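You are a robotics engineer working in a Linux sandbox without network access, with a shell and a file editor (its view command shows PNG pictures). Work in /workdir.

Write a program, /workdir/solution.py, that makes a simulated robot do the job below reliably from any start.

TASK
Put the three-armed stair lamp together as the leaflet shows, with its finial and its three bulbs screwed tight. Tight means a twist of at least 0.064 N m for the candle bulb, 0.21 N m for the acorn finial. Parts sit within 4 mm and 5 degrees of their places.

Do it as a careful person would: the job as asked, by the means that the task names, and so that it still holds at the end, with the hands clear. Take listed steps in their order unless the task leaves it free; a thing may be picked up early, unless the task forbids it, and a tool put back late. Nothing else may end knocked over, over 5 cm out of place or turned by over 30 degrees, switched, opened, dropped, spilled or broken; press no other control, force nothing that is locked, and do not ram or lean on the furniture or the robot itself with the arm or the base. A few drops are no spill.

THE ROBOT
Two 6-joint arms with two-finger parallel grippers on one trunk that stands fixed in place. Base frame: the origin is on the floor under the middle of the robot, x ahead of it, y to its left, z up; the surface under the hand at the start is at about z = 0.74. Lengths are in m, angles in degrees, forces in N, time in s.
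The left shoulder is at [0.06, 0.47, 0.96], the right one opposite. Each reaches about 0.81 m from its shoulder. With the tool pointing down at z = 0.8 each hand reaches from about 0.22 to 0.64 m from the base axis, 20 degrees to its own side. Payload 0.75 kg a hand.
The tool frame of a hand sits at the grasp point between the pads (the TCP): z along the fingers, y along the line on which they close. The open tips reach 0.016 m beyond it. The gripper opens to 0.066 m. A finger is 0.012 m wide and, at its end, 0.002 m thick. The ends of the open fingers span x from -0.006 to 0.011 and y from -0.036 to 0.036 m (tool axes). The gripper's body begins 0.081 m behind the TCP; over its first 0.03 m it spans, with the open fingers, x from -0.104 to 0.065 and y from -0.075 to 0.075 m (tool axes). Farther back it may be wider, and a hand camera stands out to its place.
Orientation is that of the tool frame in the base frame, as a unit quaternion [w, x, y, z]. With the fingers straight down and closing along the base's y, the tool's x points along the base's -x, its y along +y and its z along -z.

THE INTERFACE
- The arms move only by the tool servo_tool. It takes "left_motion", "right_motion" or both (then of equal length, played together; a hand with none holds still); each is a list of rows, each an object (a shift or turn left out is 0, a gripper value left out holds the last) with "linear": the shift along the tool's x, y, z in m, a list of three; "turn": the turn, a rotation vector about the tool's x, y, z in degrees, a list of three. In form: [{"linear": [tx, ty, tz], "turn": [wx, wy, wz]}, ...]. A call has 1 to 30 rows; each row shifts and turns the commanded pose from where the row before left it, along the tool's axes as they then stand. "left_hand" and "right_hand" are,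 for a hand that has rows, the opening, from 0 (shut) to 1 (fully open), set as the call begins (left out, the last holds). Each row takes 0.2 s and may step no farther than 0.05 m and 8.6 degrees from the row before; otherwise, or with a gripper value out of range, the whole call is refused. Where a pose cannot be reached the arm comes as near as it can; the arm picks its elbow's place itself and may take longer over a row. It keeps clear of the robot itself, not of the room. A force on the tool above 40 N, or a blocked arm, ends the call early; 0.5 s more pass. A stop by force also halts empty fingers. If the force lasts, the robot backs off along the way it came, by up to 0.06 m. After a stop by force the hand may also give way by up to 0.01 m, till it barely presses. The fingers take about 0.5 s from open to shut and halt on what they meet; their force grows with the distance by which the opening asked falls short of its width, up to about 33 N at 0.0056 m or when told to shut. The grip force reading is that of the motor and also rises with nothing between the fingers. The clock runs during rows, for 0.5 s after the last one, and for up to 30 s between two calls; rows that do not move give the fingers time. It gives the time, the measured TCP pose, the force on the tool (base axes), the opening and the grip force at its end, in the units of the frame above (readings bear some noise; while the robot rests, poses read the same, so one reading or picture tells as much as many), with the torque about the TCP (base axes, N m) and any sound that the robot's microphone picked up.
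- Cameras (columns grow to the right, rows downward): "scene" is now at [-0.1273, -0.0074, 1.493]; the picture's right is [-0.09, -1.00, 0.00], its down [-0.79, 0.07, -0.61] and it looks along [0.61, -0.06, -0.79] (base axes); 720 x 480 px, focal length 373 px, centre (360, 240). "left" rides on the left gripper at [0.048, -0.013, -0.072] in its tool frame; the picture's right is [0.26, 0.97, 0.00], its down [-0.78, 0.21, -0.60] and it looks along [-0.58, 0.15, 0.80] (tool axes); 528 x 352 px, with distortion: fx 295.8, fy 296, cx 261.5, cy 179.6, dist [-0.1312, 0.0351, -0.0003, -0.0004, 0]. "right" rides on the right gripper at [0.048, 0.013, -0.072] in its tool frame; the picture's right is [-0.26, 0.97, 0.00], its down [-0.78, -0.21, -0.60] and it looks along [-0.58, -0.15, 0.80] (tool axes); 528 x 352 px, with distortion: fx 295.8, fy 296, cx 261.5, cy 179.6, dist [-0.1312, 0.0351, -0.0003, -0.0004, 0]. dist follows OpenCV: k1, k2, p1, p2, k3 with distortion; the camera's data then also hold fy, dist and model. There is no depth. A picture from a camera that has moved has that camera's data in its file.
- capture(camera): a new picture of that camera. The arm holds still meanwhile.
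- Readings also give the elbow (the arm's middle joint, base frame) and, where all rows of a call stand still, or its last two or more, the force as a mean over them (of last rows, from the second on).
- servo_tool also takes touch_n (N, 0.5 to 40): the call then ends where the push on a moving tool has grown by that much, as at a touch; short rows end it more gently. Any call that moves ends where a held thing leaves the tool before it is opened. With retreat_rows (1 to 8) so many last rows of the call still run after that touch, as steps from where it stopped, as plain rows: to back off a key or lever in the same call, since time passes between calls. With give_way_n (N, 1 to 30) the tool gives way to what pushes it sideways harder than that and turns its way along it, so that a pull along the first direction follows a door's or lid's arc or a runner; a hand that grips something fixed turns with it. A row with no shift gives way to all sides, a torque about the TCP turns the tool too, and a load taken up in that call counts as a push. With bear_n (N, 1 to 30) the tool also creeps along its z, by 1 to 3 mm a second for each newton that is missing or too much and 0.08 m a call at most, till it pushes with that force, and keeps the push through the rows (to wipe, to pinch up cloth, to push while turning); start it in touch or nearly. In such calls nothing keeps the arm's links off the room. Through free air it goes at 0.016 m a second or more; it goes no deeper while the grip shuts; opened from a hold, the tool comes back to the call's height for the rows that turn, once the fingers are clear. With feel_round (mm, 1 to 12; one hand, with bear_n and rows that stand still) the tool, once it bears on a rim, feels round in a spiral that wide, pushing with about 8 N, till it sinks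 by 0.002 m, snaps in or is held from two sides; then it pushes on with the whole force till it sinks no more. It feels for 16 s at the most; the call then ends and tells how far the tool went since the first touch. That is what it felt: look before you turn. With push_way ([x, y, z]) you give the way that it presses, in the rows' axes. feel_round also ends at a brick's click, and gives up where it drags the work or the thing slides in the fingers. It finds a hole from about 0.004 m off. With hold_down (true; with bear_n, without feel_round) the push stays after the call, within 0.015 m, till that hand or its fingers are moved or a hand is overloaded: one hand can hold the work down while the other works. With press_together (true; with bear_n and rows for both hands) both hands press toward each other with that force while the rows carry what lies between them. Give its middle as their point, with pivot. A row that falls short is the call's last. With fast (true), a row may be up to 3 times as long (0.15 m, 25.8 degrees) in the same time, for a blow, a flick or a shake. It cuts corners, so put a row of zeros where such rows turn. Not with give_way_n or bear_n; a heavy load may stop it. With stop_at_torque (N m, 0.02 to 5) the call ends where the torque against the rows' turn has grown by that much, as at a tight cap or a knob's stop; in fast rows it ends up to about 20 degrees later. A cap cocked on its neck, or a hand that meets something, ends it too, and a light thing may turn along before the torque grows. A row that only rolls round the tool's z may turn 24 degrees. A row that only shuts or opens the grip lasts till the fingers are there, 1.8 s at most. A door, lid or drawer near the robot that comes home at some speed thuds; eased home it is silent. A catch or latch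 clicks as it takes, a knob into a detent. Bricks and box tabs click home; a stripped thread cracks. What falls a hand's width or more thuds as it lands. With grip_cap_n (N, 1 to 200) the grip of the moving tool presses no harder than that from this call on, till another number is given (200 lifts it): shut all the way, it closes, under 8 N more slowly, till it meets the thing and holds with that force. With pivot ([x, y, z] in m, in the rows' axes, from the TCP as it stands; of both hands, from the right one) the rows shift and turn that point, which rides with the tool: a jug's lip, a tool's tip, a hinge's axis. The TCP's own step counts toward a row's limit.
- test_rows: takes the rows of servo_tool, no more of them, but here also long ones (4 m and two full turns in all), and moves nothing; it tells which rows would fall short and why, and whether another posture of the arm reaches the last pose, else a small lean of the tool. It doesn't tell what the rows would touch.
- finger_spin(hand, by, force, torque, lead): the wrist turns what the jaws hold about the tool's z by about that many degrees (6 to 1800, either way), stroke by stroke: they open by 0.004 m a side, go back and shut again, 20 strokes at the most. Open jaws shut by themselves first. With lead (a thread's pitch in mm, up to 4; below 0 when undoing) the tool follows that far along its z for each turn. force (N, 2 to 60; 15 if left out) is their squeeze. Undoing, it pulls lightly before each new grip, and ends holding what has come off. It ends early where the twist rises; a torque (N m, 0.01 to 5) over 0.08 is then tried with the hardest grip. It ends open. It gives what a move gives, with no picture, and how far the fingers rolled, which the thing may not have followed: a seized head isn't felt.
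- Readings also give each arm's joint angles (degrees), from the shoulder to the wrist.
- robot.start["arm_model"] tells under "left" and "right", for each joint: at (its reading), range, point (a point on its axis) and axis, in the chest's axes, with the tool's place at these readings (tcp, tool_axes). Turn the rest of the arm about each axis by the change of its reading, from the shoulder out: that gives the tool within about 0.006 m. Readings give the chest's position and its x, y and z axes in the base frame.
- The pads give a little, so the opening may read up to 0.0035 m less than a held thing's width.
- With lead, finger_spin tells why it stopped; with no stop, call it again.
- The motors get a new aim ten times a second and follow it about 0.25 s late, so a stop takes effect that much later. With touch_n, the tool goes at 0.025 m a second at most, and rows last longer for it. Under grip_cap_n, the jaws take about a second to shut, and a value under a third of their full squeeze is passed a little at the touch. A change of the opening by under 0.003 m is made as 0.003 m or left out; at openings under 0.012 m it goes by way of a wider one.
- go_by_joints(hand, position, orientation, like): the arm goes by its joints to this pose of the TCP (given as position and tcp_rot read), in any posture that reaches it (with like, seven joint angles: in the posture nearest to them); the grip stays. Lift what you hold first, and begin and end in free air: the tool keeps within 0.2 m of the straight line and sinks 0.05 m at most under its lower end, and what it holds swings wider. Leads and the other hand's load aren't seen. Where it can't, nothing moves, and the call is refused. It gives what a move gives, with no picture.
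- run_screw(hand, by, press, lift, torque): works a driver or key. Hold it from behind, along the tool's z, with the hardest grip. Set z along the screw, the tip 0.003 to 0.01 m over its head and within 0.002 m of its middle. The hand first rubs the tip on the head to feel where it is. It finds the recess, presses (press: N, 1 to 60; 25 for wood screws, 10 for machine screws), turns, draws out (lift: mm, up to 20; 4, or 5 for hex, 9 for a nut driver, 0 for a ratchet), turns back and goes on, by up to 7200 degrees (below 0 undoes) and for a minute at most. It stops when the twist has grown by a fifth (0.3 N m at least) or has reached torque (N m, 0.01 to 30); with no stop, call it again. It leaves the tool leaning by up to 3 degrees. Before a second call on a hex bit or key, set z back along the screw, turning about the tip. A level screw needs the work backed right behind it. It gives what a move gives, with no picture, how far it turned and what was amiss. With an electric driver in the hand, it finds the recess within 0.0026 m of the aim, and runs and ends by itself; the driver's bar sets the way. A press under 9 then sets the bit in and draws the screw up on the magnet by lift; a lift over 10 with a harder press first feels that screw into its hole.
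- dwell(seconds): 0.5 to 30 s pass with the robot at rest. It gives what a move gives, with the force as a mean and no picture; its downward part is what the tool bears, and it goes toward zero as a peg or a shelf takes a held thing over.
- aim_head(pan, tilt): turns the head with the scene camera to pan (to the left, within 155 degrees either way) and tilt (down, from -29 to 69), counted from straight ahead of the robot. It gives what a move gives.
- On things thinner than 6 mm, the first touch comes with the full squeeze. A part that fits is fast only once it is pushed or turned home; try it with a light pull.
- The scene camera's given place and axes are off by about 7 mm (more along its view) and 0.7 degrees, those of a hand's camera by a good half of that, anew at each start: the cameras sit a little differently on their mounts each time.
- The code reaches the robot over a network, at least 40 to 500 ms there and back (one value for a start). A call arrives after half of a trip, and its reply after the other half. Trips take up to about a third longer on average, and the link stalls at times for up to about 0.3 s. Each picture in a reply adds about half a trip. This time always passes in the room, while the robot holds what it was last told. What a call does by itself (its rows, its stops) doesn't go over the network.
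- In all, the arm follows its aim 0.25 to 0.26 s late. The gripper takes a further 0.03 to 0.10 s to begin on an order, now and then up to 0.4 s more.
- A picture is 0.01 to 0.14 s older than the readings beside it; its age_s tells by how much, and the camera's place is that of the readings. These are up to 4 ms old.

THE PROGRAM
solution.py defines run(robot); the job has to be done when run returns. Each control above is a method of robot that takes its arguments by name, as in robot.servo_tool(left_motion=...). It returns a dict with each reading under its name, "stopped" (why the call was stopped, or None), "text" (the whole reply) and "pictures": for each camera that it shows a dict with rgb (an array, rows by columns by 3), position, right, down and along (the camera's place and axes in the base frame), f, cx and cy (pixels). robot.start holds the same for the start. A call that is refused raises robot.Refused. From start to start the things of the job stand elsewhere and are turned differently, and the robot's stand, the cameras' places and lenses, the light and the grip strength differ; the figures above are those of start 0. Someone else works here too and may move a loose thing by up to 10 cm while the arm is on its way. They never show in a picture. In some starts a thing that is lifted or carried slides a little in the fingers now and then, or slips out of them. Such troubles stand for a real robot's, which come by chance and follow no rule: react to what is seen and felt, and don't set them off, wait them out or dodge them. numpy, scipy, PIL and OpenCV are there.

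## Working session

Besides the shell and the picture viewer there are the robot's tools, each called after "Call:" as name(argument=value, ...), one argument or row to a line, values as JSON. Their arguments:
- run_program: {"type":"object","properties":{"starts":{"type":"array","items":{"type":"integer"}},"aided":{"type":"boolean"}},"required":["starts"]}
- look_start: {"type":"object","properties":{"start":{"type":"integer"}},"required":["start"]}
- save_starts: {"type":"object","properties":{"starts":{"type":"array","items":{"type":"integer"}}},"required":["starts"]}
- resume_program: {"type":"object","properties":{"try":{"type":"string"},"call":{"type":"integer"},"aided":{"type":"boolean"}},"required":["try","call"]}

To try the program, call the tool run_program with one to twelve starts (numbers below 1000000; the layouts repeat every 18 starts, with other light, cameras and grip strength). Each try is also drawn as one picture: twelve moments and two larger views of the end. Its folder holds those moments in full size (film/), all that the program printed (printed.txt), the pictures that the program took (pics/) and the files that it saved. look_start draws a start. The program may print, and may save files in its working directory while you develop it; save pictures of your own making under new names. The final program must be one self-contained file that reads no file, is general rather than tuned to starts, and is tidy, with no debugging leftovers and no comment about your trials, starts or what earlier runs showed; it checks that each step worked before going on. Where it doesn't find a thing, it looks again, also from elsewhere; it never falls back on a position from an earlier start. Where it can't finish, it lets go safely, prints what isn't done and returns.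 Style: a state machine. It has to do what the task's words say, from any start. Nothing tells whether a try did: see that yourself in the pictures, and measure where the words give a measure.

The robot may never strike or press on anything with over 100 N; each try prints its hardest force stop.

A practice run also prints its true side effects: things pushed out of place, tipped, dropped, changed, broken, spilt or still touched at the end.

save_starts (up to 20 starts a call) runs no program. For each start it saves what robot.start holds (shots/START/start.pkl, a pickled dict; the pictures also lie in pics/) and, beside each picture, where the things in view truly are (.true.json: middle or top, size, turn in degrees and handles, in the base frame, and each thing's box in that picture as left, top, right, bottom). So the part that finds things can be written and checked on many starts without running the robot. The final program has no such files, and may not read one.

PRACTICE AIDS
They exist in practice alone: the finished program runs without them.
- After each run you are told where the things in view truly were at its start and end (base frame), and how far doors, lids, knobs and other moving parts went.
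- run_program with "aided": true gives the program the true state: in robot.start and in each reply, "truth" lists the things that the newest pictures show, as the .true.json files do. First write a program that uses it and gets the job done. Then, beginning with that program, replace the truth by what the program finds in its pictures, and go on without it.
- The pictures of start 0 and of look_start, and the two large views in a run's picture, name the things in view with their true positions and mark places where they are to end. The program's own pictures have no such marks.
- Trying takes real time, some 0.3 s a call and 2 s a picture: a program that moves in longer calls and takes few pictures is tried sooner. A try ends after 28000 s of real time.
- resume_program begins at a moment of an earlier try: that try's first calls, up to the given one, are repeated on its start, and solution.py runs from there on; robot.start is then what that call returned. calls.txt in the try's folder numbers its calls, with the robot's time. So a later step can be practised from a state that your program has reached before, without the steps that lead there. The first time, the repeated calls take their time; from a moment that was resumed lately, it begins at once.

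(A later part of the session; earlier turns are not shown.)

Call:
run_program(
  starts=[36,38,39,41],
  aided=true,
)

```text
start 36: the program ran to its end; ended at 618 s after 397 calls; force stops 0; side effects: none; picture: runs/017_start36/film.png
truly, at the start (base frame, m): lamp foot middle [0.487, 0.046, 0.834], turned 165.0 degrees; lamp arm middle [0.449, 0.46, 0.771], turned -177.0 degrees; fluted shade middle [0.613, -0.27, 0.78], turned 29.0 degrees; lamp arm middle [0.494, 0.286, 0.785], turned 1.0 degrees; fluted shade middle [0.708, -0.379, 0.78], turned -138.0 degrees; lamp arm middle [0.606, 0.316, 0.771], turned 85.0 degrees; fluted shade middle [0.451, -0.441, 0.78], turned 42.0 degrees; hub cover middle [0.334, 0.236, 0.754], turned -26.0 degrees; turned column middle [0.288, 0.383, 0.77], turned -8.0 degrees; candle bulb middle [0.349, 0.032, 0.753], turned -142.0 degrees; candle bulb middle [0.326, -0.117, 0.753], turned -102.0 degrees; candle bulb middle [0.331, -0.273, 0.753], turned -106.0 degrees; acorn finial middle [0.316, -0.209, 0.754], turned -31.0 degrees; bulb holder middle [0.44, -0.25, 0.75], turned -90.0 degrees; arm holder middle [0.489, 0.286, 0.757], turned -89.0 degrees; leaflet middle [0.704, 0.03, 0.873], turned -90.0 degrees
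truly, at the end (base frame, m): lamp foot middle [0.329, 0.04, 0.834], turned 171.0 degrees; lamp arm middle [0.398, 0.067, 0.824], turned 21.0 degrees; fluted shade middle [0.613, -0.27, 0.78], turned 29.0 degrees; lamp arm middle [0.272, 0.086, 0.823], turned 141.0 degrees; fluted shade middle [0.708, -0.379, 0.78], turned -138.0 degrees; lamp arm middle [0.712, 0.326, 0.759], turned 93.0 degrees; fluted shade middle [0.451, -0.441, 0.78], turned 42.0 degrees; hub cover middle [0.334, 0.236, 0.754], turned -26.0 degrees; turned column middle [0.288, 0.383, 0.77], turned -8.0 degrees; candle bulb middle [0.357, 0.338, 0.753], turned -111.0 degrees; candle bulb middle [0.539, -0.159, 0.753], turned -127.0 degrees; candle bulb middle [0.331, -0.273, 0.753], turned -106.0 degrees; acorn finial middle [0.316, -0.209, 0.754], turned -31.0 degrees; arm holder middle [0.487, 0.286, 0.757], turned -89.0 degrees; bulb holder middle [0.44, -0.25, 0.75], turned -90.0 degrees
Not done: shade, shade, shade, arm, cover, bulb, bulb, bulb, column, finial.

start 38: the program ran to its end; ended at 720 s after 448 calls; force stops 0; side effects: none; picture: runs/017_start38/film.png
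truly, at the start (base frame, m): lamp foot middle [0.5, 0.068, 0.834], turned -180.0 degrees; lamp arm middle [0.497, 0.438, 0.771], turned -147.0 degrees; fluted shade middle [0.324, -0.114, 0.78], turned -110.0 degrees; lamp arm middle [0.506, 0.298, 0.779], turned -13.0 degrees; fluted shade middle [0.515, -0.206, 0.78], turned -102.0 degrees; lamp arm middle [0.321, 0.212, 0.771], turned -109.0 degrees; fluted shade middle [0.582, -0.114, 0.78], turned 35.0 degrees; hub cover middle [0.335, 0.408, 0.754], turned -26.0 degrees; turned column middle [0.356, 0.512, 0.77], turned 24.0 degrees; candle bulb middle [0.365, -0.026, 0.753], turned -73.0 degrees; candle bulb middle [0.303, -0.237, 0.753], turned -59.0 degrees; candle bulb middle [0.305, 0.078, 0.753], turned 163.0 degrees; acorn finial middle [0.577, -0.307, 0.754], turned 26.0 degrees; bulb holder middle [0.44, -0.15, 0.75], turned -90.0 degrees; arm holder middle [0.486, 0.285, 0.757], turned -84.0 degrees
truly, at the end (base frame, m): lamp foot middle [0.37, 0.089, 0.834], turned -178.0 degrees; lamp arm middle [0.321, 0.132, 0.795], turned 119.0 degrees; fluted shade middle [0.324, -0.114, 0.78], turned -110.0 degrees; lamp arm middle [0.494, 0.28, 0.767], turned -29.0 degrees; fluted shade middle [0.515, -0.206, 0.78], turned -102.0 degrees; lamp arm middle [0.479, 0.361, 0.785], turned 5.0 degrees; fluted shade middle [0.582, -0.114, 0.78], turned 35.0 degrees; hub cover middle [0.335, 0.408, 0.754], turned -26.0 degrees; turned column middle [0.356, 0.512, 0.77], turned 24.0 degrees; candle bulb middle [0.372, -0.336, 0.753], turned -68.0 degrees; candle bulb middle [0.303, -0.237, 0.753], turned -59.0 degrees; candle bulb middle [0.444, -0.08, 0.781], turned 97.0 degrees; acorn finial middle [0.577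, -0.307, 0.754], turned 26.0 degrees; arm holder middle [0.484, 0.286, 0.757], turned -83.0 degrees
Setback: the left hand was stopped: stopped in row 6 (left hand): the held thing left the tool; the commanded pose is now the measured one.
Setback: the arm is nowhere to be seen.
Not done: shade, shade, shade, arm, arm, arm, cover, bulb, bulb, bulb, column, finial.

start 39: the program ran to its end; ended at 675 s after 389 calls; force stops 0; side effects: none; picture: runs/017_start39/film.png
truly, at the start (base frame, m): lamp foot middle [0.478, -0.056, 0.834], turned -175.0 degrees; lamp arm middle [0.534, 0.471, 0.771], turned 132.0 degrees; fluted shade middle [0.587, -0.435, 0.78], turned -66.0 degrees; lamp arm middle [0.5, 0.308, 0.785], turned -3.0 degrees; fluted shade middle [0.323, -0.21, 0.78], turned -28.0 degrees; lamp arm middle [0.495, 0.228, 0.785], turned -3.0 degrees; fluted shade middle [0.474, -0.44, 0.78], turned -93.0 degrees; hub cover middle [0.388, 0.108, 0.754], turned 29.0 degrees; turned column middle [0.355, 0.347, 0.77], turned -175.0 degrees; candle bulb middle [0.33, -0.085, 0.753], turned 153.0 degrees; candle bulb middle [0.61, -0.324, 0.753], turned -8.0 degrees; candle bulb middle [0.327, -0.362, 0.753], turned 149.0 degrees; acorn finial middle [0.618, -0.235, 0.754], turned -15.0 degrees; bulb holder middle [0.44, -0.25, 0.75], turned -90.0 degrees; leaflet middle [0.686, 0.054, 0.873], turned -91.0 degrees; arm holder middle [0.494, 0.308, 0.757], turned -93.0 degrees
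truly, at the end (base frame, m): lamp foot middle [0.339, 0.09, 0.834], turned -172.0 degrees; lamp arm middle [0.27, 0.117, 0.823], turned 158.0 degrees; fluted shade middle [0.587, -0.435, 0.78], turned -66.0 degrees; lamp arm middle [0.5, 0.308, 0.785], turned -3.0 degrees; fluted shade middle [0.323, -0.21, 0.78], turned -28.0 degrees; lamp arm middle [0.397, 0.136, 0.824], turned 38.0 degrees; fluted shade middle [0.474, -0.44, 0.78], turned -93.0 degrees; hub cover middle [0.521, -0.186, 0.754], turned 92.0 degrees; turned column middle [0.355, 0.347, 0.77], turned -175.0 degrees; candle bulb middle [0.33, -0.085, 0.753], turned 153.0 degrees; candle bulb middle [0.61, -0.324, 0.753], turned -8.0 degrees; candle bulb middle [0.327, -0.362, 0.753], turned 149.0 degrees; acorn finial middle [0.618, -0.235, 0.754], turned -15.0 degrees; arm holder middle [0.494, 0.308, 0.757], turned -93.0 degrees; bulb holder middle [0.44, -0.25, 0.75], turned -90.0 degrees
Not done: shade, shade, shade, arm, cover, bulb, bulb, bulb, column, finial.

start 41: the program ran to its end; ended at 671 s after 428 calls; force stops 0; side effects: none; picture: runs/017_start41/film.png
truly, at the start (base frame, m): lamp foot middle [0.506, 0.113, 0.834], turned 178.0 degrees; lamp arm middle [0.343, 0.5, 0.771], turned -71.0 degrees; fluted shade middle [0.553, -0.227, 0.78], turned 77.0 degrees; lamp arm middle [0.493, 0.5, 0.771], turned 180.0 degrees; fluted shade middle [0.335, -0.338, 0.78], turned -90.0 degrees; lamp arm middle [0.359, 0.277, 0.771], turned 90.0 degrees; fluted shade middle [0.665, -0.246, 0.78], turned -138.0 degrees; hub cover middle [0.321, 0.147, 0.754], turned 170.0 degrees; turned column middle [0.389, 0.369, 0.77], turned 85.0 degrees; candle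 bulb middle [0.348, -0.245, 0.753], turned 157.0 degrees; candle bulb middle [0.409, -0.022, 0.753], turned 159.0 degrees; candle bulb middle [0.554, -0.358, 0.753], turned 33.0 degrees; acorn finial middle [0.318, -0.099, 0.754], turned 56.0 degrees; arm holder middle [0.489, 0.35, 0.757], turned -90.0 degrees; leaflet middle [0.701, 0.109, 0.873], turned -90.0 degrees; bulb holder middle [0.44, -0.2, 0.75], turned -90.0 degrees
truly, at the end (base frame, m): lamp foot middle [0.335, 0.078, 0.834], turned -171.0 degrees; lamp arm middle [0.266, 0.105, 0.823], turned 159.0 degrees; fluted shade middle [0.553, -0.227, 0.78], turned 77.0 degrees; lamp arm middle [0.393, 0.124, 0.824], turned 39.0 degrees; fluted shade middle [0.424, -0.356, 0.78], turned -92.0 degrees; lamp arm middle [0.514, 0.31, 0.767], turned -20.0 degrees; fluted shade middle [0.665, -0.246, 0.78], turned -138.0 degrees; hub cover middle [0.528, -0.121, 0.754], turned 126.0 degrees; turned column middle [0.389, 0.369, 0.77], turned 85.0 degrees; candle bulb middle [0.348, -0.245, 0.753], turned 157.0 degrees; candle bulb middle [0.33, -0.333, 0.753], turned -22.0 degrees; candle bulb middle [0.554, -0.358, 0.753], turned 33.0 degrees; acorn finial middle [0.318, -0.099, 0.754], turned 56.0 degrees; arm holder middle [0.489, 0.351, 0.757], turned -90.0 degrees; bulb holder middle [0.44, -0.2, 0.75], turned -90.0 degrees
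Not done: shade, shade, shade, arm, cover, bulb, bulb, bulb, column, finial.
```

```bash
cd /workdir; for n in 36 38 39 41; do echo == $n; python3 dev/lg.py 017_start$n | grep -E "take|TROUBLE|put |released|TRIAL|FEEL|PUSH|TR |in hand" | cut -c1-200; done
```

```text
== 36
56 STATE take
56 take bulb 13 right pitch 90.0 yaw 0.0 cost 0.68 [ 51.99  34.57 100.85   2.46  41.47 -31.61]
67 in hand [ 0.6  -1.04  0.3   1.5   0.3  -0.12] sag [ 0.09  1.18  0.93  0.03 -0.13  0.11]
67 put bulb on None [ 514.04 -180.96  750.96] cost 0.43 [ 32.61  56.77  55.48   0.86  64.87 -17.02]
82 released True None 84.86 [([0.539, -0.159, 0.753], -127.0, 86, [0.737, 0.769])]
83 STATE take
83 take bulb 12 left pitch 82.5 yaw 0.0 cost 0.66 [57.31 52.7  64.33 -1.78 66.72 25.47]
96 in hand [-0.99 -0.9  -0.14 -0.79 -0.55  1.03] sag [-0.05  1.97  0.45 -0.02  0.08 -0.02]
96 put bulb on None [323.29 340.   750.96] cost 0.81 [ 24.33  24.48 121.81  -0.86  37.94  21.51]
112 released True None 86.24 [([0.357, 0.338, 0.753], -111.0, 86, [0.735, 0.771])]
119 STATE take
119 take foot 3 left pitch 30.0 yaw 270.0 cost 0.37 [ 40.39  41.67  72.41  21.25  43.61 -48.62]
143 released True None 0.01 [([0.329, 0.041, 0.834], 171.0, 0, [0.74, 0.928])]
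143 STATE take
143 take arm 7 left pitch 25.0 yaw 180.0 cost 1.0 [  22.42   45.86   74.68    6.49   85.88 -159.3 ]
155 in hand [ 0.03 -2.15  1.14 -2.48  1.65  3.34] sag [-0.17  1.66  0.82 -0.   -0.32 -0.25]
155 put arm on foot [244.56 109.9  857.23] cost 1.01 [ 64.58  22.09 106.74 -26.37  28.31  43.32]
170 TRIAL c99 True 12.09 in hand [ 0.31  1.75  0.72 -6.2   0.76 -6.5 ]
188 TRIAL str True 16.21 in hand [ -0.05   7.99   0.06  -4.63   0.02 -16.87]
204 TRIAL c64 True 16.4 in hand [  0.3    9.31  -0.6   -4.79  -1.05 -19.18]
218 FEEL None ['time: 347.1', "left joints allow a turn about the tool's z of: [210.0, -140.0]", 'the left tool went since the first touch: [-0.0136, -0.0003, -0.0009]']
220 TRIAL feel False 18.29 in hand [ -1.79  17.49  -0.35  -2.81   0.28 -31.4 ]
237 TRIAL out False 22.05 in hand [ -1.16  15.01   0.33   5.37   1.62 -21.51]
254 TRIAL c77 True 11.33 in hand [ -0.91  16.24   0.55   5.85   1.71 -23.15]
262 released False [-0.99  1.14 16.51] 2.79 [([0.272, 0.086, 0.824], 141.0, 2, [0.789, 0.858])]
266 PUSH 5.75 [-0.26 -0.69  9.1 ] [ 0.6 -0.6  1.1] 0.32
267 PUSH -4.0 [ 1.3  -1.26  2.81] [0.5 0.8 7. ] 1.95
268 PUSH -10.0 [ 2.69 -2.96  2.53] [-2.2  4.  11.8] 3.02
271 PUSHED [-0.96  1.13 16.5 ] 2.77 [([0.272, 0.086, 0.824], 141.0, 2, [0.789, 0.858])]
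274 STATE take
274 take arm 9 left pitch 20.0 yaw 180.0 cost 1.6 [  3.69  26.37 115.2  -13.23  18.42  15.91]
284 in hand [-0.77 -3.1  -0.05 -1.42  0.37  5.64] sag [ 0.11  1.41  0.7  -0.1   0.18 -0.01]
284 put arm on foot [430.92  82.38 857.45] cost 1.72 [  48.63   45.5    62.8    17.82   81.76 -114.21]
301 TRIAL c99 True 11.65 in hand [-0.76 -2.29  0.67 -0.21  1.55  4.8 ]
314 TRIAL str True 16.48 in hand [-0.43 -2.49  1.05 -0.19  1.97  5.23]
330 TRIAL c64 True 14.99 in hand [-0.14 -2.26  1.21 -0.01  2.    4.91]
343 FEEL stopped in row 3 (left hand): it sank and bears again, or is held from two sides; the commanded pose is now the measured one ['time: 533.2', "left joints allow a turn about the tool's z of: [
344 TRIAL feel True 11.29 in hand [-0.31 -2.11  1.4   0.01  2.35  4.65]
360 TRIAL out True 13.83 in hand [ 0.11 -2.08  1.54  0.08  2.3   4.64]
378 TRIAL c77 True 13.5 in hand [-0.66 -1.79  1.95  0.21  3.4   4.09]
386 released True [ 0.27  1.15 12.9 ] 1.93 [([0.399, 0.067, 0.831], 21.0, 3, [0.795, 0.868])]
390 PUSH 3.79 [ 0.88 -0.9   6.85] [ 2.8 -1.4  2.1] 0.81
391 PUSH -4.0 [ 0.81 -1.33  2.5 ] [ 1.3 -0.5  3.7] 1.17
392 PUSH -10.0 [ 0.92 -1.56  2.33] [-0.7  4.3 10.9] 2.93
395 PUSHED [-0.42  0.34  4.68] 4.43 [([0.398, 0.067, 0.824], 21.0, 2, [0.789, 0.858])]
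== 38
58 STATE take
58 take arm 7 left pitch -7.5 yaw 195.0 cost 0.17 [ 48.18  20.9  116.73   6.23  36.72 125.6 ]
71 in hand [-1.22 -1.76 -2.06 -1.1  -0.28 -1.38] sag [-0.23  1.33  0.66  0.11 -0.   -0.57]
71 put arm on arm holder [516.5  370.38 815.08] cost 0.34 [  15.38   33.     90.97   -7.9    53.94 -140.12]
91 released True [ -0.81 -12.73   0.38] 11.24 [([0.479, 0.361, 0.785], 5.0, 12, [0.745, 0.824])]
95 STATE take
95 take bulb 13 left pitch -37.5 yaw 180.0 cost 2.91 [  39.57   45.82   96.63   58.1    58.68 -135.69]
106 in hand [-0.97 -0.28 -0.14 -0.49 -0.72  0.06] sag [ 0.05  1.18  0.52 -0.12 -0.42  0.05]
106 put bulb on bulb holder [439.28 -80.26 746.3 ] cost 0.71 [ 52.76  55.81  60.38  23.03  30.18 137.33]
126 released True [ 0.68 -1.04 -0.03] 0.22 [([0.444, -0.08, 0.781], 97.0, 0, [0.744, 0.818])]
127 STATE take
127 take bulb 12 right pitch 82.5 yaw 0.0 cost 0.58 [54.26 54.53 59.71  4.22 69.13 12.94]
142 in hand [-0.98 -1.46  0.13  1.07 -0.68 -0.93] sag [-0.17  1.74  0.78 -0.03 -0.24 -0.1 ]
142 put bulb on None [ 349.04 -360.96  750.96] cost 0.5 [ 23.15  25.48 118.81   0.43  39.55 -20.17]
158 released True None 86.41 [([0.372, -0.336, 0.753], -68.0, 86, [0.735, 0.771])]
159 STATE take
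159 take foot 3 left pitch 30.0 yaw 300.0 cost 0.34 [ 46.51  37.32  80.48 -17.39  33.16  25.6 ]
180 TROUBLE the left hand was stopped: stopped in row 6 (left hand): the held thing left the tool; the commanded pose is now the measured one
186 STATE take
186 take arm 8 left pitch 25.0 yaw 180.0 cost 0.5 [  8.24  31.24 106.66 -40.04  26.23  70.47]
198 in hand [-0.46 -2.01  0.48 -1.03  1.04  3.  ] sag [-0.13  1.09  1.02  0.63  0.21 -0.44]
198 put arm on foot [303.22 176.7  857.16] cost 1.73 [ 51.4   18.35 112.76   2.07  21.12  -7.96]
215 TRIAL c99 False 22.64 in hand [-0.49  1.35  0.69  1.29  1.59 -2.31]
232 TRIAL str False 22.39 in hand [-0.84  1.63  0.51  1.92  1.59 -2.54]
249 TRIAL c64 False 22.72 in hand [-1.41  2.13  0.2   2.44  1.54 -3.11]
262 FEEL None ['time: 432.6', "left joints allow a turn about the tool's z of: [160.0, -190.0]", 'the left tool went since the first touch: [0.0049, 0.0092, -0.0001]']
263 TRIAL feel False 23.12 in hand [-0.96  2.74  0.46  2.84  1.69 -3.91]
280 TRIAL out False 23.25 in hand [-1.63 -1.39  0.48  0.93  2.23  3.  ]
297 TRIAL c77 False 23.68 in hand [-2.02 -2.57  0.84 -0.08  3.11  5.02]
314 TRIAL c77 False 23.73 in hand [-2.07 -2.12  0.97  0.09  3.29  4.36]
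330 TRIAL c77 False 23.91 in hand [-2.64 -1.33  0.92  0.28  3.55  3.02]
346 TRIAL c77 False 23.66 in hand [-2.28 -1.38  0.87  0.22  3.24  3.07]
358 released False [-4.85 -1.44 17.97] 3.76 []
362 PUSH 17.93 [ 2.06 -3.03 20.86] [1.4 0.3 1.7] 0.56
363 PUSH -4.0 [ 4.46 -5.75  7.48] [-3.9  4.4 15.3] 3.8
364 PUSH -10.0 [ 4.77 -5.98  7.31] [-9.1 12.1 26.6] 6.25
367 PUSHED [-4.87 -1.44 17.96] 3.76 []
446 TROUBLE the arm is nowhere to be seen
== 39
54 STATE take
54 take cover 10 right pitch 30.0 yaw 60.0 cost 0.3 [60.28 58.94 54.83 -0.52 37.64  2.71]
69 in hand [-0.25  0.19 -0.47 -0.08 -0.21  0.35] sag [ 0.03  2.26  0.67  0.29  0.53 -0.17]
69 put cover on None [ 525. -185.  740.] cost 0.54 [  20.1    56.88   58.95   31.6    73.74 -109.79]
86 released True None 0.49 [([0.521, -0.186, 0.754], 92.0, 0, [0.74, 0.768])]
87 STATE take
87 take foot 3 right pitch 30.0 yaw 15.0 cost 0.31 [43.3  36.04 82.76  6.43 32.94 -9.41]
116 released True None 0.01 [([0.338, 0.089, 0.834], -171.0, 0, [0.74, 0.928])]
116 STATE take
116 take arm 9 left pitch 25.0 yaw 180.0 cost 0.39 [ -2.5   35.88  97.05  31.91  33.36 -78.23]
129 in hand [-0.13 -1.49  0.59  0.36  1.09  1.45] sag [ 0.12  1.67  0.76 -0.18  0.02  0.23]
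129 put arm on foot [236.38 127.54 857.25] cost 1.26 [ 64.28  18.5  112.05 -34.6   31.58  66.33]
150 TRIAL c99 True 12.13 in hand [ -0.88   6.85   0.21   0.74   0.82 -15.07]
167 TRIAL str True 14.36 in hand [ -1.11   8.38  -0.29  -4.81  -0.16 -21.61]
184 TRIAL c64 True 15.0 in hand [ -0.82   8.38  -0.43  -4.53  -0.44 -21.42]
198 FEEL None ['time: 349.7', "left joints allow a turn about the tool's z of: [220.0, -120.0]", 'the left tool went since the first touch: [-0.0021, -0.0001, -0.0004]']
199 TRIAL feel False 26.38 in hand [  0.89  22.49   1.74   6.12   2.26 -36.46]
216 TRIAL out True 15.5 in hand [ -2.5   29.43   1.2   -1.45   2.54 -52.5 ]
234 TRIAL c77 True 11.92 in hand [ -6.04  27.95   6.06   3.77   9.93 -47.19]
242 released True [ 1.2  -3.   13.33] 2.62 [([0.269, 0.118, 0.835], 158.0, 8, [0.792, 0.877])]
246 PUSH 7.71 [ 0.26 -1.59 11.46] [0.3 0.1 3.5] 0.9
247 PUSH -4.0 [ 1.11 -1.28  1.55] [-1.5  2.8  9.3] 2.2
248 PUSH -10.0 [ 2.24 -2.26  1.3 ] [-4.7  4.7 16.7] 3.92
251 PUSHED [ 1.28 -2.69 13.16] 2.63 [([0.27, 0.118, 0.824], 158.0, 2, [0.789, 0.858])]
251 STATE take
251 take arm 8 left pitch 25.0 yaw 180.0 cost 0.98 [  28.18   49.43   67.27    8.46   87.42 -158.73]
264 in hand [-0.87 -2.75  0.53 -1.19  1.39  5.54] sag [-0.01  1.47  1.08 -0.19 -0.29 -0.05]
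264 put arm on foot [421.55 159.4  857.42] cost 1.44 [  41.23   34.37   85.2    26.42   67.79 -113.81]
278 TRIAL c99 True 11.6 in hand [-0.43 -2.88  1.28 -0.61  2.24  6.21]
293 TRIAL str False 23.43 in hand [-0.25  2.53  0.62  5.12  1.58 -0.78]
309 TRIAL c64 True 13.22 in hand [-0.47  3.34  0.62  5.36  1.65 -2.2 ]
319 FEEL stopped in row 3 (left hand): it sank and bears again, or is held from two sides; the commanded pose is now the measured one ['time: 560.6', "left joints allow a turn about the tool's z of: [
320 TRIAL feel True 12.67 in hand [-0.22  3.98  0.65  5.57  1.48 -3.26]
336 TRIAL out True 12.55 in hand [ 0.01  4.28  0.51  5.65  1.17 -3.66]
353 TRIAL c77 False 23.34 in hand [-0.43  5.83  0.65  6.25  1.53 -6.16]
369 TRIAL c77 True 12.56 in hand [-0.31  5.4   0.66  6.06  1.49 -5.53]
377 released True [ 2.65 -1.78  9.18] 1.9 [([0.397, 0.136, 0.824], 38.0, 2, [0.788, 0.859])]
382 PUSH 0.18 [ 0.65 -0.15  1.62] [-3.6  2.   3.3] 0.71
383 PUSH -4.0 [ 1.46 -1.28  1.51] [-1.5  2.4 10.3] 2.52
384 PUSH -10.0 [ 1.77 -1.67  1.35] [-1.8  4.8 17.5] 4.33
387 PUSHED [ 1.88 -2.88  3.71] 5.68 [([0.397, 0.136, 0.824], 38.0, 2, [0.789, 0.858])]
== 41
57 STATE take
57 take arm 7 left pitch 0.0 yaw 180.0 cost 0.03 [ 29.19  16.35 124.22  -1.77  37.07 -57.54]
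66 in hand [ 0.8   0.7  -0.63 -0.17 -0.21 -0.42] sag [-0.17  1.04  0.6   0.11  0.01 -0.  ]
66 put arm on arm holder [526.81 270.02 814.98] cost 0.25 [  23.41   41.14   75.59    0.02   62.58 -153.31]
83 released False [-1.11  2.38  4.72] 0.52 []
89 STATE take
89 take cover 10 right pitch 30.0 yaw 60.0 cost 0.31 [67.28 59.16 53.9  -3.25 37.07 13.7 ]
102 in hand [0.61 0.48 0.16 0.26 0.89 1.14] sag [ 0.03  2.23  0.71 -0.03 -0.05  0.25]
102 put cover on None [ 525. -125.  740.] cost 0.42 [ 40.05  44.04  85.02 -26.51  26.96  51.09]
118 released True None 0.02 [([0.528, -0.121, 0.754], 126.0, 0, [0.74, 0.768])]
119 STATE take
119 take bulb 11 right pitch -90.0 yaw 180.0 cost 0.52 [  51.81   56.95   54.42    0.65   67.4  -104.2 ]
131 in hand [-1.67  1.78  0.62 -1.21 -1.04 -2.06] sag [-0.03  1.98  0.45  0.02  0.29  0.08]
131 put bulb on None [ 355.96 -309.04  750.96] cost 0.52 [ 26.48  21.37 127.53   1.28  36.45 -12.94]
147 released True None 87.7 [([0.33, -0.333, 0.753], -22.0, 86, [0.735, 0.771])]
148 STATE take
148 take foot 3 left pitch 30.0 yaw 315.0 cost 0.39 [ 44.43  33.28  87.73 -24.87  31.4   46.68]
174 released True None 0.02 [([0.351, 0.07, 0.834], -169.0, 0, [0.74, 0.928])]
174 STATE take
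174 take arm 8 left pitch 25.0 yaw 180.0 cost 0.58 [  1.55  17.11 135.11 -38.02  40.4  143.92]
185 in hand [ 0.4  -1.65  1.2  -0.93  1.58  4.28] sag [ 0.16  0.92  0.55  0.18 -0.18  0.12]
185 put arm on foot [246.59 104.04 857.25] cost 1.6 [ 64.41  22.27 106.13 -33.54  33.73  70.5 ]
202 TRIAL c99 True 12.12 in hand [-0.49 -1.16  1.31 -0.7   2.46  3.8 ]
218 TRIAL str True 12.61 in hand [-1.42 -1.25  1.56 -0.7   3.45  4.04]
234 TRIAL c64 True 12.42 in hand [-2.17 -1.12  1.88 -0.51  4.38  3.96]
247 FEEL None ['time: 398.5', "left joints allow a turn about the tool's z of: [250.0, -90.0]", 'the left tool went since the first touch: [-0.0073, 0.003, 0.0001]']
248 TRIAL feel True 13.29 in hand [-1.7  -1.25  1.6  -0.57  3.64  4.25]
268 TRIAL out False 22.29 in hand [-1.85 -0.41  1.65 -0.04  3.85  3.04]
284 TRIAL c77 True 12.7 in hand [-2.56 -0.55  1.94  0.08  4.71  3.43]
292 released False [ 0.62  1.34 14.64] 0.7 [([0.266, 0.105, 0.824], 159.0, 2, [0.789, 0.858])]
296 PUSH 7.39 [ 0.96 -2.12  9.74] [-0.1 -0.5  0.4] 0.16
297 PUSH -4.0 [ 3.   -3.    1.96] [-0.1  0.8  8. ] 2.08
298 PUSH -10.0 [ 4.67 -4.74  1.64] [-3.2  4.3 13.9] 3.38
301 PUSHED [ 0.61  1.35 14.63] 0.7 [([0.266, 0.105, 0.824], 159.0, 2, [0.789, 0.858])]
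304 STATE take
304 take arm 9 left pitch 20.0 yaw 180.0 cost 1.0 [ -3.25  30.34 106.54   0.44  20.58  -2.27]
318 in hand [ 0.07 -1.17  1.05 -0.63  1.57  2.88] sag [ 0.06  1.61  0.57 -0.37  0.18  0.2 ]
318 put arm on foot [417.27 145.41 857.69] cost 2.1 [  44.75   32.96   85.     21.46   64.08 -104.01]
335 TRIAL c99 True 11.45 in hand [-0.68  1.53  2.05 -0.08  3.55 -1.27]
348 TRIAL str False 22.53 in hand [-0.58  2.28  1.72 -0.18  3.3  -2.69]
364 TRIAL c64 False 22.61 in hand [-1.21  2.78  2.05 -0.11  3.99 -3.59]
375 FEEL stopped in row 3 (left hand): it sank and bears again, or is held from two sides; the commanded pose is now the measured one ['time: 589.8', "left joints allow a turn about the tool's z of: [
376 TRIAL feel True 10.78 in hand [-1.16  2.54  1.98 -0.34  3.83 -3.28]
392 TRIAL out True 14.21 in hand [-1.16  2.42  2.   -0.38  3.88 -3.08]
409 TRIAL c77 True 13.97 in hand [-1.3   2.95  2.33 -0.17  4.32 -3.93]
417 released True [ 0.01  1.16 12.61] 2.28 [([0.393, 0.124, 0.83], 39.0, 3, [0.793, 0.867])]
421 PUSH 2.65 [ 0.32 -1.33  3.79] [0.4 1.  2.2] 0.56
422 PUSH -4.0 [ 0.6  -1.95  2.38] [-0.3  2.9  9.1] 2.33
423 PUSH -10.0 [ 0.66 -3.02  1.77] [-2.7  4.4 14.6] 3.66
426 PUSHED [ 0.11 -0.45  1.05] 2.32 [([0.393, 0.124, 0.824], 39.0, 2, [0.789, 0.858])]
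```

```bash
cd /workdir && python3 dev/lg.py 017_start38 159 205 -f | grep -E "foot|drag|STATE|TROUB|find|site" | cut -c1-170; python3 dev/ov.py 017_start38 "[174,176,178,185,186,203,205,206,207,208,209]" 3 1 2>&1 | tail -3
```

```text
159   fit foot#3 s0.88 n154 [-0.1 -0.6 -0.1  0.9  0.3 -0.6] sig [0.1 0.2 0.3 0.6 0.3 0.7]
159 STATE choose_job
159 site [350.  90.] cost 9.62 False []
159 STATE take
159 take foot 3 left pitch 30.0 yaw 300.0 cost 0.34 [ 46.51  37.32  80.48 -17.39  33.16  25.6 ]
166   fit foot#3 s0.90 n418 [ 0.1  0.1  0.   0.1 -0.7  0.3] sig [0.2 0.2 0.3 0.6 0.6 0.6]
168   fit foot#3 s0.89 n477 [ 0.   0.1 -0.  -0.3 -0.2  0.5] sig [0.1 0.2 0.2 0.4 0.4 0.5]
171 STATE slide_foot
171 drag [-150.19   20.97   -0.  ] 30.63 [-3.7  2.3  3. ]
173   fit foot#3 s0.89 n390 [ 0.2  0.9 -1.4  2.7 -1.5  0.5] sig [2.7 2.3 2.8 1.3 1.3 1.2]
173 drag [-128.27    9.56   -0.  ] 30.14 [ 9.  -5.1 -4.2]
175   fit foot#3 s0.89 n400 [-0.6 -0.1 -0.1  1.2 -0.6 -0.1] sig [2.  2.  2.  1.2 1.2 1.1]
175 drag [-98.79   1.9   -0.  ] 31.04 [10.  -4.1 -5.5]
177   fit foot#3 s0.89 n396 [-0.6 -0.4  1.2  1.7 -0.9  0.1] sig [2.  2.  2.  1.2 1.2 1.1]
177 drag [-64.37  -1.64  -0.  ] 32.4 [ 9.6 -2.8 -6.4]
179   fit foot#3 s0.91 n395 [ 0.1 -0.   0.   1.6 -0.8  0. ] sig [2.  2.  2.  1.2 1.2 1.1]
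179 drag [-29.42   0.    -0.  ] 32.5 [ 7.8 -0.8 -5.5]
180 TROUBLE the left hand was stopped: stopped in row 6 (left hand): the held thing left the tool; the commanded pose is now the measured one
180 STATE recover
183 STATE choose_job
183 STATE inspect
186 find foot 3 0.88 [368.54  89.49 833.73]
186 STATE choose_job
186 site [368.49  89.53] cost 5.1 True []
186 STATE take
198 STATE trials
198 put arm on foot [303.22 176.7  857.16] cost 1.73 [ 51.4   18.35 112.76   2.07  21.12  -7.96]
202   fit foot#3 s0.74 n374 [-0.1 -0.   0.3 -0.8 -0.2  0.4] sig [0.2 0.2 0.7 0.6 0.6 0.5]
205   fit foot#3 s0.81 n373 [-0.1 -0.  -0.  -0.   0.2  0. ] sig [0.1 0.1 0.4 0.5 0.4 0.4]
['186 left', '205 left']
```

View /workdir/tmp/a.png

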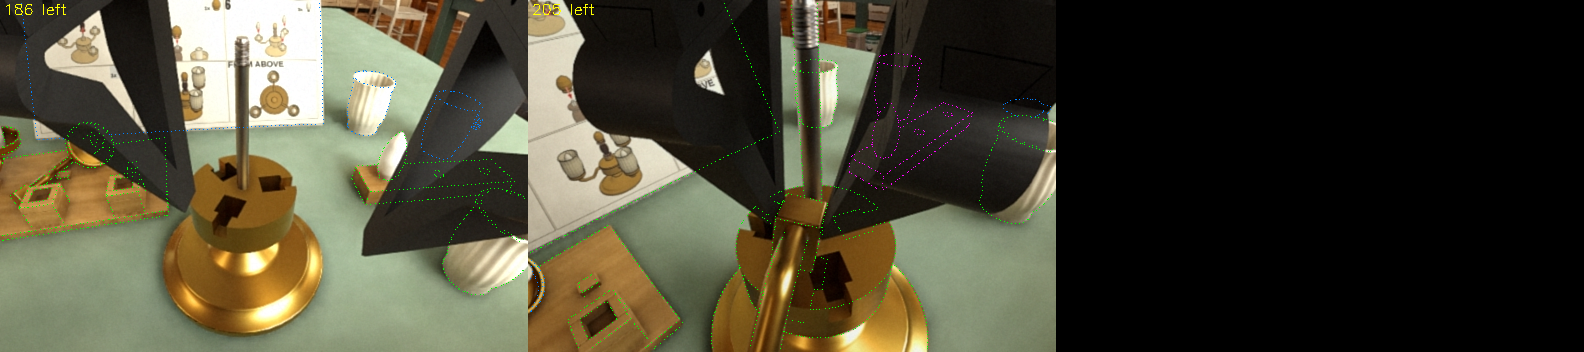

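```bash
cd /workdir && sed -n 75,300p src/e_view.py; cat tmp/h1.py
```

```text
    def on_level(self, pixels, z):
        """Where the rays through these pixels meet the level plane at height z."""
        rays = self.rays(pixels)
        return self.T[:3, 3] + rays * ((z - self.T[2, 3]) / np.minimum(rays[..., 2:], -1e-3))

    def covered_by(self, points, grow):
        """The pixels of a convex piece given by its corners in the base frame, and its least depth."""
        points = apply(inv(self.T), points)
        points = points[points[:, 2] > 0.004]
        covered = np.zeros((self.height, self.width), np.uint8)
        if len(points) >= 3:
            outline = cv2.convexHull(np.clip(np.rint(self.project(points)), -9999, 9999).astype(np.int32))
            cv2.fillConvexPoly(covered, outline, 1)
            cv2.polylines(covered, [outline], True, 1, 1 + 2 * grow)
        return covered > 0, np.float32(points[:, 2].min(initial=9))

    def hide_behind(self, points, grow):
        """Notes a convex piece of the robot."""
        covered, depth = self.covered_by(points, grow)
        np.minimum(self.robot_depth, depth, out=self.robot_depth, where=covered)

    def cells(self, pixels):
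        return (np.clip(np.rint(pixels[..., 1]), 0, self.height - 1).astype(int),
                np.clip(np.rint(pixels[..., 0]), 0, self.width - 1).astype(int))

    def clear(self, pixels, depth=8.0, margin=2):
        """Whether points at these pixels and depths lie in the picture and not behind the robot."""
        inside = np.all((pixels >= margin) & (pixels < (self.width - margin, self.height - margin)), -1)
        return inside & (self.robot_depth[self.cells(pixels)] > depth)

    def share_at(self, pixels, material):
        return self.share[(*self.cells(pixels), material)]


# ---------------------------------------------------------------- fitting shapes to pictures

class Contour:
    """The edges of a shape that a view should show, and where the picture has them."""

    def __init__(self, view, shape, T, others=(), spacing=3.0):
        self.view, self.shape = view, shape
        local = inv(view.T) @ T
        eye = inv(local)[:3, 3]
        a = np.sum(shape.face_a * (eye - shape.point), 1)
        b = np.sum(shape.face_b * (eye - shape.point), 1)
        rim = (a * b < 0) & shape.convex
        index = np.flatnonzero(rim | (shape.sharp & (a > 0) & (b > 0)))
        points = apply(local, shape.point[index])
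        pixels = view.project(points)
        keep = view.clear(pixels, points[:, 2], 3) & (points[:, 2] > 0.02)
        index, pixels = index[keep], pixels[keep]
        outward = unit(shape.face_a[index] + shape.face_b[index])
        lifted = shape.point[index] + 0.3 * MM * outward
        keep = ~shape.blocks(lifted, eye)
        for other, place in others:
            into = inv(place) @ T
            keep[keep] = ~other.blocks(apply(into, lifted[keep]), apply(into, eye), 2.5 * MM)
        spacing = np.clip(0.2 * view.focal[0] * shape.radius / norm(eye - shape.centre), 1.5, spacing)
        cells = (pixels[keep] // spacing).astype(int) @ [1, 1000]
        chosen = np.flatnonzero(keep)[np.unique(cells, return_index=True)[1]]
        self.index = index[chosen]
        self.point, self.rim, self.material = shape.point[self.index], rim[self.index], shape.material[self.index]
        self.depth = apply(local, self.point)[:, 2]
        pixels = pixels[chosen]
        run = unit(view.project(apply(local, self.point + 0.1 * MM * shape.tangent[self.index])) - pixels)
        out = view.project(apply(local, self.point + 0.1 * MM * outward[chosen])) - pixels
        self.normal = run[:, ::-1] * [1, -1]
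        self.normal *= np.where(np.sum(self.normal * out, 1) < 0, -1, 1)[:, None]
        self.found = pixels
        self.weight = np.zeros(len(pixels))

    def __len__(self):
        return len(self.point)

    def search(self, T, reach):
        """Looks across each edge, up to reach pixels either way, for the likeliest change of colour."""
        view = self.view
        pixels = view.pixels(apply(T, self.point))
        offsets = np.arange(-int(np.ceil(reach)) - 2, int(np.ceil(reach)) + 3)
        line = pixels[:, None] + offsets[:, None] * self.normal[:, None]
        signal = cv2.remap(view.signal, line.astype(np.float32), None, cv2.INTER_LINEAR, None, cv2.BORDER_REPLICATE)
        change = np.linalg.norm(signal[:, 2:] - signal[:, :-2], axis=2)
        before, here, after = change[:, :-2], change[:, 1:-1], change[:, 2:]
        peak = (here >= before) & (here > after)
        at = offsets[2:-2] + 0.5 * (after - before) / np.maximum(2 * here - before - after, 1e-6) * peak
        contrast = here / (0.25 + signal[:, 2:-2, 0])
        own = view.share_at(line, self.material[:, None])
        inner, outer = np.maximum(own[:, :-4], own[:, 1:-3]), own[:, 4:]
        likely = np.where(self.rim[:, None], (0.15 + 0.85 * inner) * (1 - 0.5 * outer),
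                          0.1 + 0.5 * np.minimum(inner, outer))
        quality = peak * likely * contrast ** 2 / (contrast ** 2 + 0.1 ** 2)
        quality *= view.clear(line[:, 2:-2], self.depth[:, None])
        best = np.argmax(quality * np.exp(-0.5 * (at / (0.7 * reach)) ** 2), 1)
        rows = np.arange(len(self))
        self.found = pixels + (at[rows, best] * peak[rows, best])[:, None] * self.normal
        self.weight = quality[rows, best]

    def misses(self, T):
        return np.sum((self.view.pixels(apply(T, self.point)) - self.found) * self.normal, 1)

    def flow(self, T):
        """How each edge's pixel moves as the shape takes a small step in its own frame: (n, 2, 6)."""
        here = self.view.pixels(apply(T, self.point))
        by_shift = np.stack([self.view.pixels(apply(T, self.point + 1e-5 * e)) - here for e in np.eye(3)], 2) / 1e-5
        return np.concatenate([np.cross(self.point[:, None], by_shift), by_shift], 2)

    def slopes(self, T):
        return np.einsum('ni,nik->nk', self.normal, self.flow(T))

    def doubt(self, T, spread):
        """How many pixels the edges may be off, for a pose of this covariance."""
        slopes = self.slopes(T)
        return float(np.sqrt(np.percentile(np.sum(slopes @ spread * slopes, 1), 85)))

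    def support(self, T):
        """Share of the expected edges that the picture bears out, from 0 to 1."""
        allowed = np.hypot(1.2, self.shape.roughness * self.view.focal[0] / np.median(self.depth))
        self.search(T, min(2 * allowed, 8))
        met = np.minimum(self.weight / np.where(self.rim, 0.4, 0.3), 1) * np.exp(-0.5 * (self.misses(T) / allowed) ** 2)
        worth = np.where(self.rim, 1.0, 0.4)
        return float(met @ worth / worth.sum())

    def outline_score(self, T, steps_tried, width):
        """For each small step of the pose: how much more of the shape's colour lies inside its rim than outside."""
        rim = np.flatnonzero(self.rim & (self.material != STEEL))
        rim = rim[::1 + len(rim) // 120]
        pixels = self.view.pixels(apply(T, self.point[rim])) + np.einsum('nik,sk->sni', self.flow(T)[rim], steps_tried)
        inside, outside = (self.view.share_at(pixels + way * self.normal[rim], self.material[rim])
                           for way in (-width, width))
        return np.sum((inside * (1 - 0.7 * outside)) * self.view.clear(pixels, self.depth[rim]), 1) / max(len(rim), 1)


class Fit:
    """The pose near a guess at which a shape's edges best meet those of a picture.

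    The guess has the covariance spread, in the shape's frame. The picture alone says: rows @ step = values.
    """

    LEAST_EDGES = 12

    def __init__(self, view, shape, guess, spread, others, is_round=False, begin=None):
        self.view, self.shape, self.guess, self.is_round = view, shape, guess, is_round
        self.step = np.zeros(6) if begin is None else begin
        self.support, self.edges, self.surprise = 0.0, 0, 0.0
        firmness = np.linalg.inv(spread + 1e-12 * np.eye(6))
        reach = None
        for _ in range(3):
            self.contour = Contour(view, shape, self.T, others)
            if len(self.contour) < self.LEAST_EDGES:
                return
            reach = reach or np.clip(2.5 * self.contour.doubt(self.T, spread), 3, 8)
            before = view.pixels(apply(self.T, self.contour.point))
            for _ in range(3):
                self.contour.search(self.T, reach)
                for _ in range(2):
                    H, g = self.normal_equations(max(0.7, reach / 4))
                    self.step = self.step - np.linalg.solve(H + firmness, g + firmness @ self.step)
                reach = max(2.5, 0.7 * reach)
            if np.abs(view.pixels(apply(self.T, self.contour.point)) - before).max() < 1.5:
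                break
        self.support, self.edges = self.contour.support(self.T), len(self.contour)
        self.surprise = float(self.step @ firmness @ self.step)
        H, g = self.normal_equations(0.7)
        strength, axes = np.linalg.eigh(H)
        useful = strength > 1.0
        self.rows = np.sqrt(strength[useful])[:, None] * axes.T[useful]
        self.values = self.rows @ self.step - axes.T[useful] @ g / np.sqrt(strength[useful])

    @property
    def T(self):
        return self.guess @ twist(self.step)

    def normal_equations(self, scale):
        misses, slopes = self.contour.misses(self.T), self.contour.slopes(self.T)
        if self.is_round:
            slopes[:, 2] = 0
        weight = self.contour.weight / (1 + (misses / scale) ** 2) / scale ** 2
        return slopes.T @ (slopes * weight[:, None]), slopes.T @ (weight * misses)

    def noise(self):
        """Covariance of the values: pixel noise, and the part of the error that no number of edges takes away."""
        seen = apply(self.T, self.contour.point)
        middle = seen.mean(0)
        size = np.sqrt(2 * np.mean(np.sum((seen - middle) ** 2, 1)))
        distance = norm(middle - self.view.T[:3, 3])
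        blur = self.shape.roughness + 0.25 * distance / self.view.focal[0]
        frame = along(middle - self.view.T[:3, 3], middle)
        spread = self.rows @ adjoint(inv(self.T) @ frame) * (blur * np.array([1.5 / size, 1.5 / size, 0.7 / size,
                                                                              1, 1, distance / size]))
        return np.eye(len(self.rows)) + spread @ spread.T


def best_fit(view, shape, guess, spread, others, is_round, rng):
    """A Fit that, where the guess is vague, first tries many poses by colour."""
    contour = Contour(view, shape, guess, others)
    if len(contour) < Fit.LEAST_EDGES:
        return None
    doubt = contour.doubt(guess, spread)
    beginnings = [np.zeros(6)]
    if doubt > 2.5:
        root = np.linalg.cholesky(spread + 1e-12 * np.eye(6))
        flow = contour.flow(guess)[::1 + len(contour) // 20]
        draws = 1.2 * rng.standard_normal((int(min(4000, 100 * doubt)), 6))
        score = contour.outline_score(guess, draws @ root.T, np.clip(doubt / 3, 2, 4)) - 0.004 * np.sum(draws ** 2, 1)
        for _ in range(3):
            best = draws[np.argmax(score)]
            score[np.linalg.norm(flow @ root @ (draws - best).T, axis=1).mean(0) < 5] = -1
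            for size in (min(0.5, 4 / doubt), min(0.3, 2 / doubt)):
                near = np.vstack([best, best + size * rng.standard_normal((200, 6))])
                best = near[np.argmax(contour.outline_score(guess, near @ root.T, 2) - 0.004 * np.sum(near ** 2, 1))]
            beginnings.append(root @ best)
    fits = [Fit(view, shape, guess, spread, others, is_round, begin) for begin in beginnings]
    return max(fits, key=lambda fit: fit.support * min(1, fit.edges / len(contour) + 0.2) - 0.004 * fit.surprise)
import sys,pickle,glob,os
for f in sorted(glob.glob('/workdir/src/[a-e]_*.py')): exec(open(f).read())
np.set_printoptions(precision=1,suppress=True,linewidth=200)
def views(run):
    d=glob.glob(f'/workdir/runs/*{run}')[-1]; L=pickle.load(open(d+'/log.pkl','rb'))
    looks={n[1]:n for n in L['notes'] if n[0]=='look'}
    files=dict(zip([i+1 for i,c in enumerate(L['calls']) if c[0]=='capture'],[f for f in sorted(glob.glob(d+'/pics/*.png'),key=lambda f:int(os.path.basename(f).split('_')[0])) if not os.path.basename(f).startswith('000')]))
    for c,n in looks.items():
        cam=L['calls'][c-1][1]['camera']; p=dict(L['calls'][c-1][2]['pictures'][cam]); p['rgb']=cv2.imread(files[c])[:,:,::-1]
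        yield c,cam,View(p,n[3],np.array([137.,150,124])),n,L
if __name__=='__main__':
  for run in ['015_start36','012_start18','012_start20']:
    for c,cam,v,n,L in views(run):
        for i,name,T,o in n[4]:
            if name=='bulb holder' and o is True and cam!='scene':
                g=np.mgrid[-0.11:0.11:0.00025,-0.03:0.03:0.00025].transpose(1,2,0)
                P=apply(T,np.concatenate([g,np.full(g.shape[:2]+(1,),0.020)],-1).reshape(-1,3))
                px=v.pixels(P).reshape(g.shape).astype(np.float32)
                im=cv2.remap(v.rgb,px,None,cv2.INTER_LINEAR)
                dark=((im.astype(int).sum(2)<200)&(im.astype(int).sum(2)>5)&(im[...,0]>im[...,2]*1.3)).astype(np.uint8)
                k,lab,st,cen=cv2.connectedComponentsWithStats(dark)
                print(run,c,[(np.round(cen[j][::-1]*.25-[110,30],1).tolist(),(st[j,2:4]*.25).tolist()) for j in range(1,k) if 1200<st[j,4]<3500])
```

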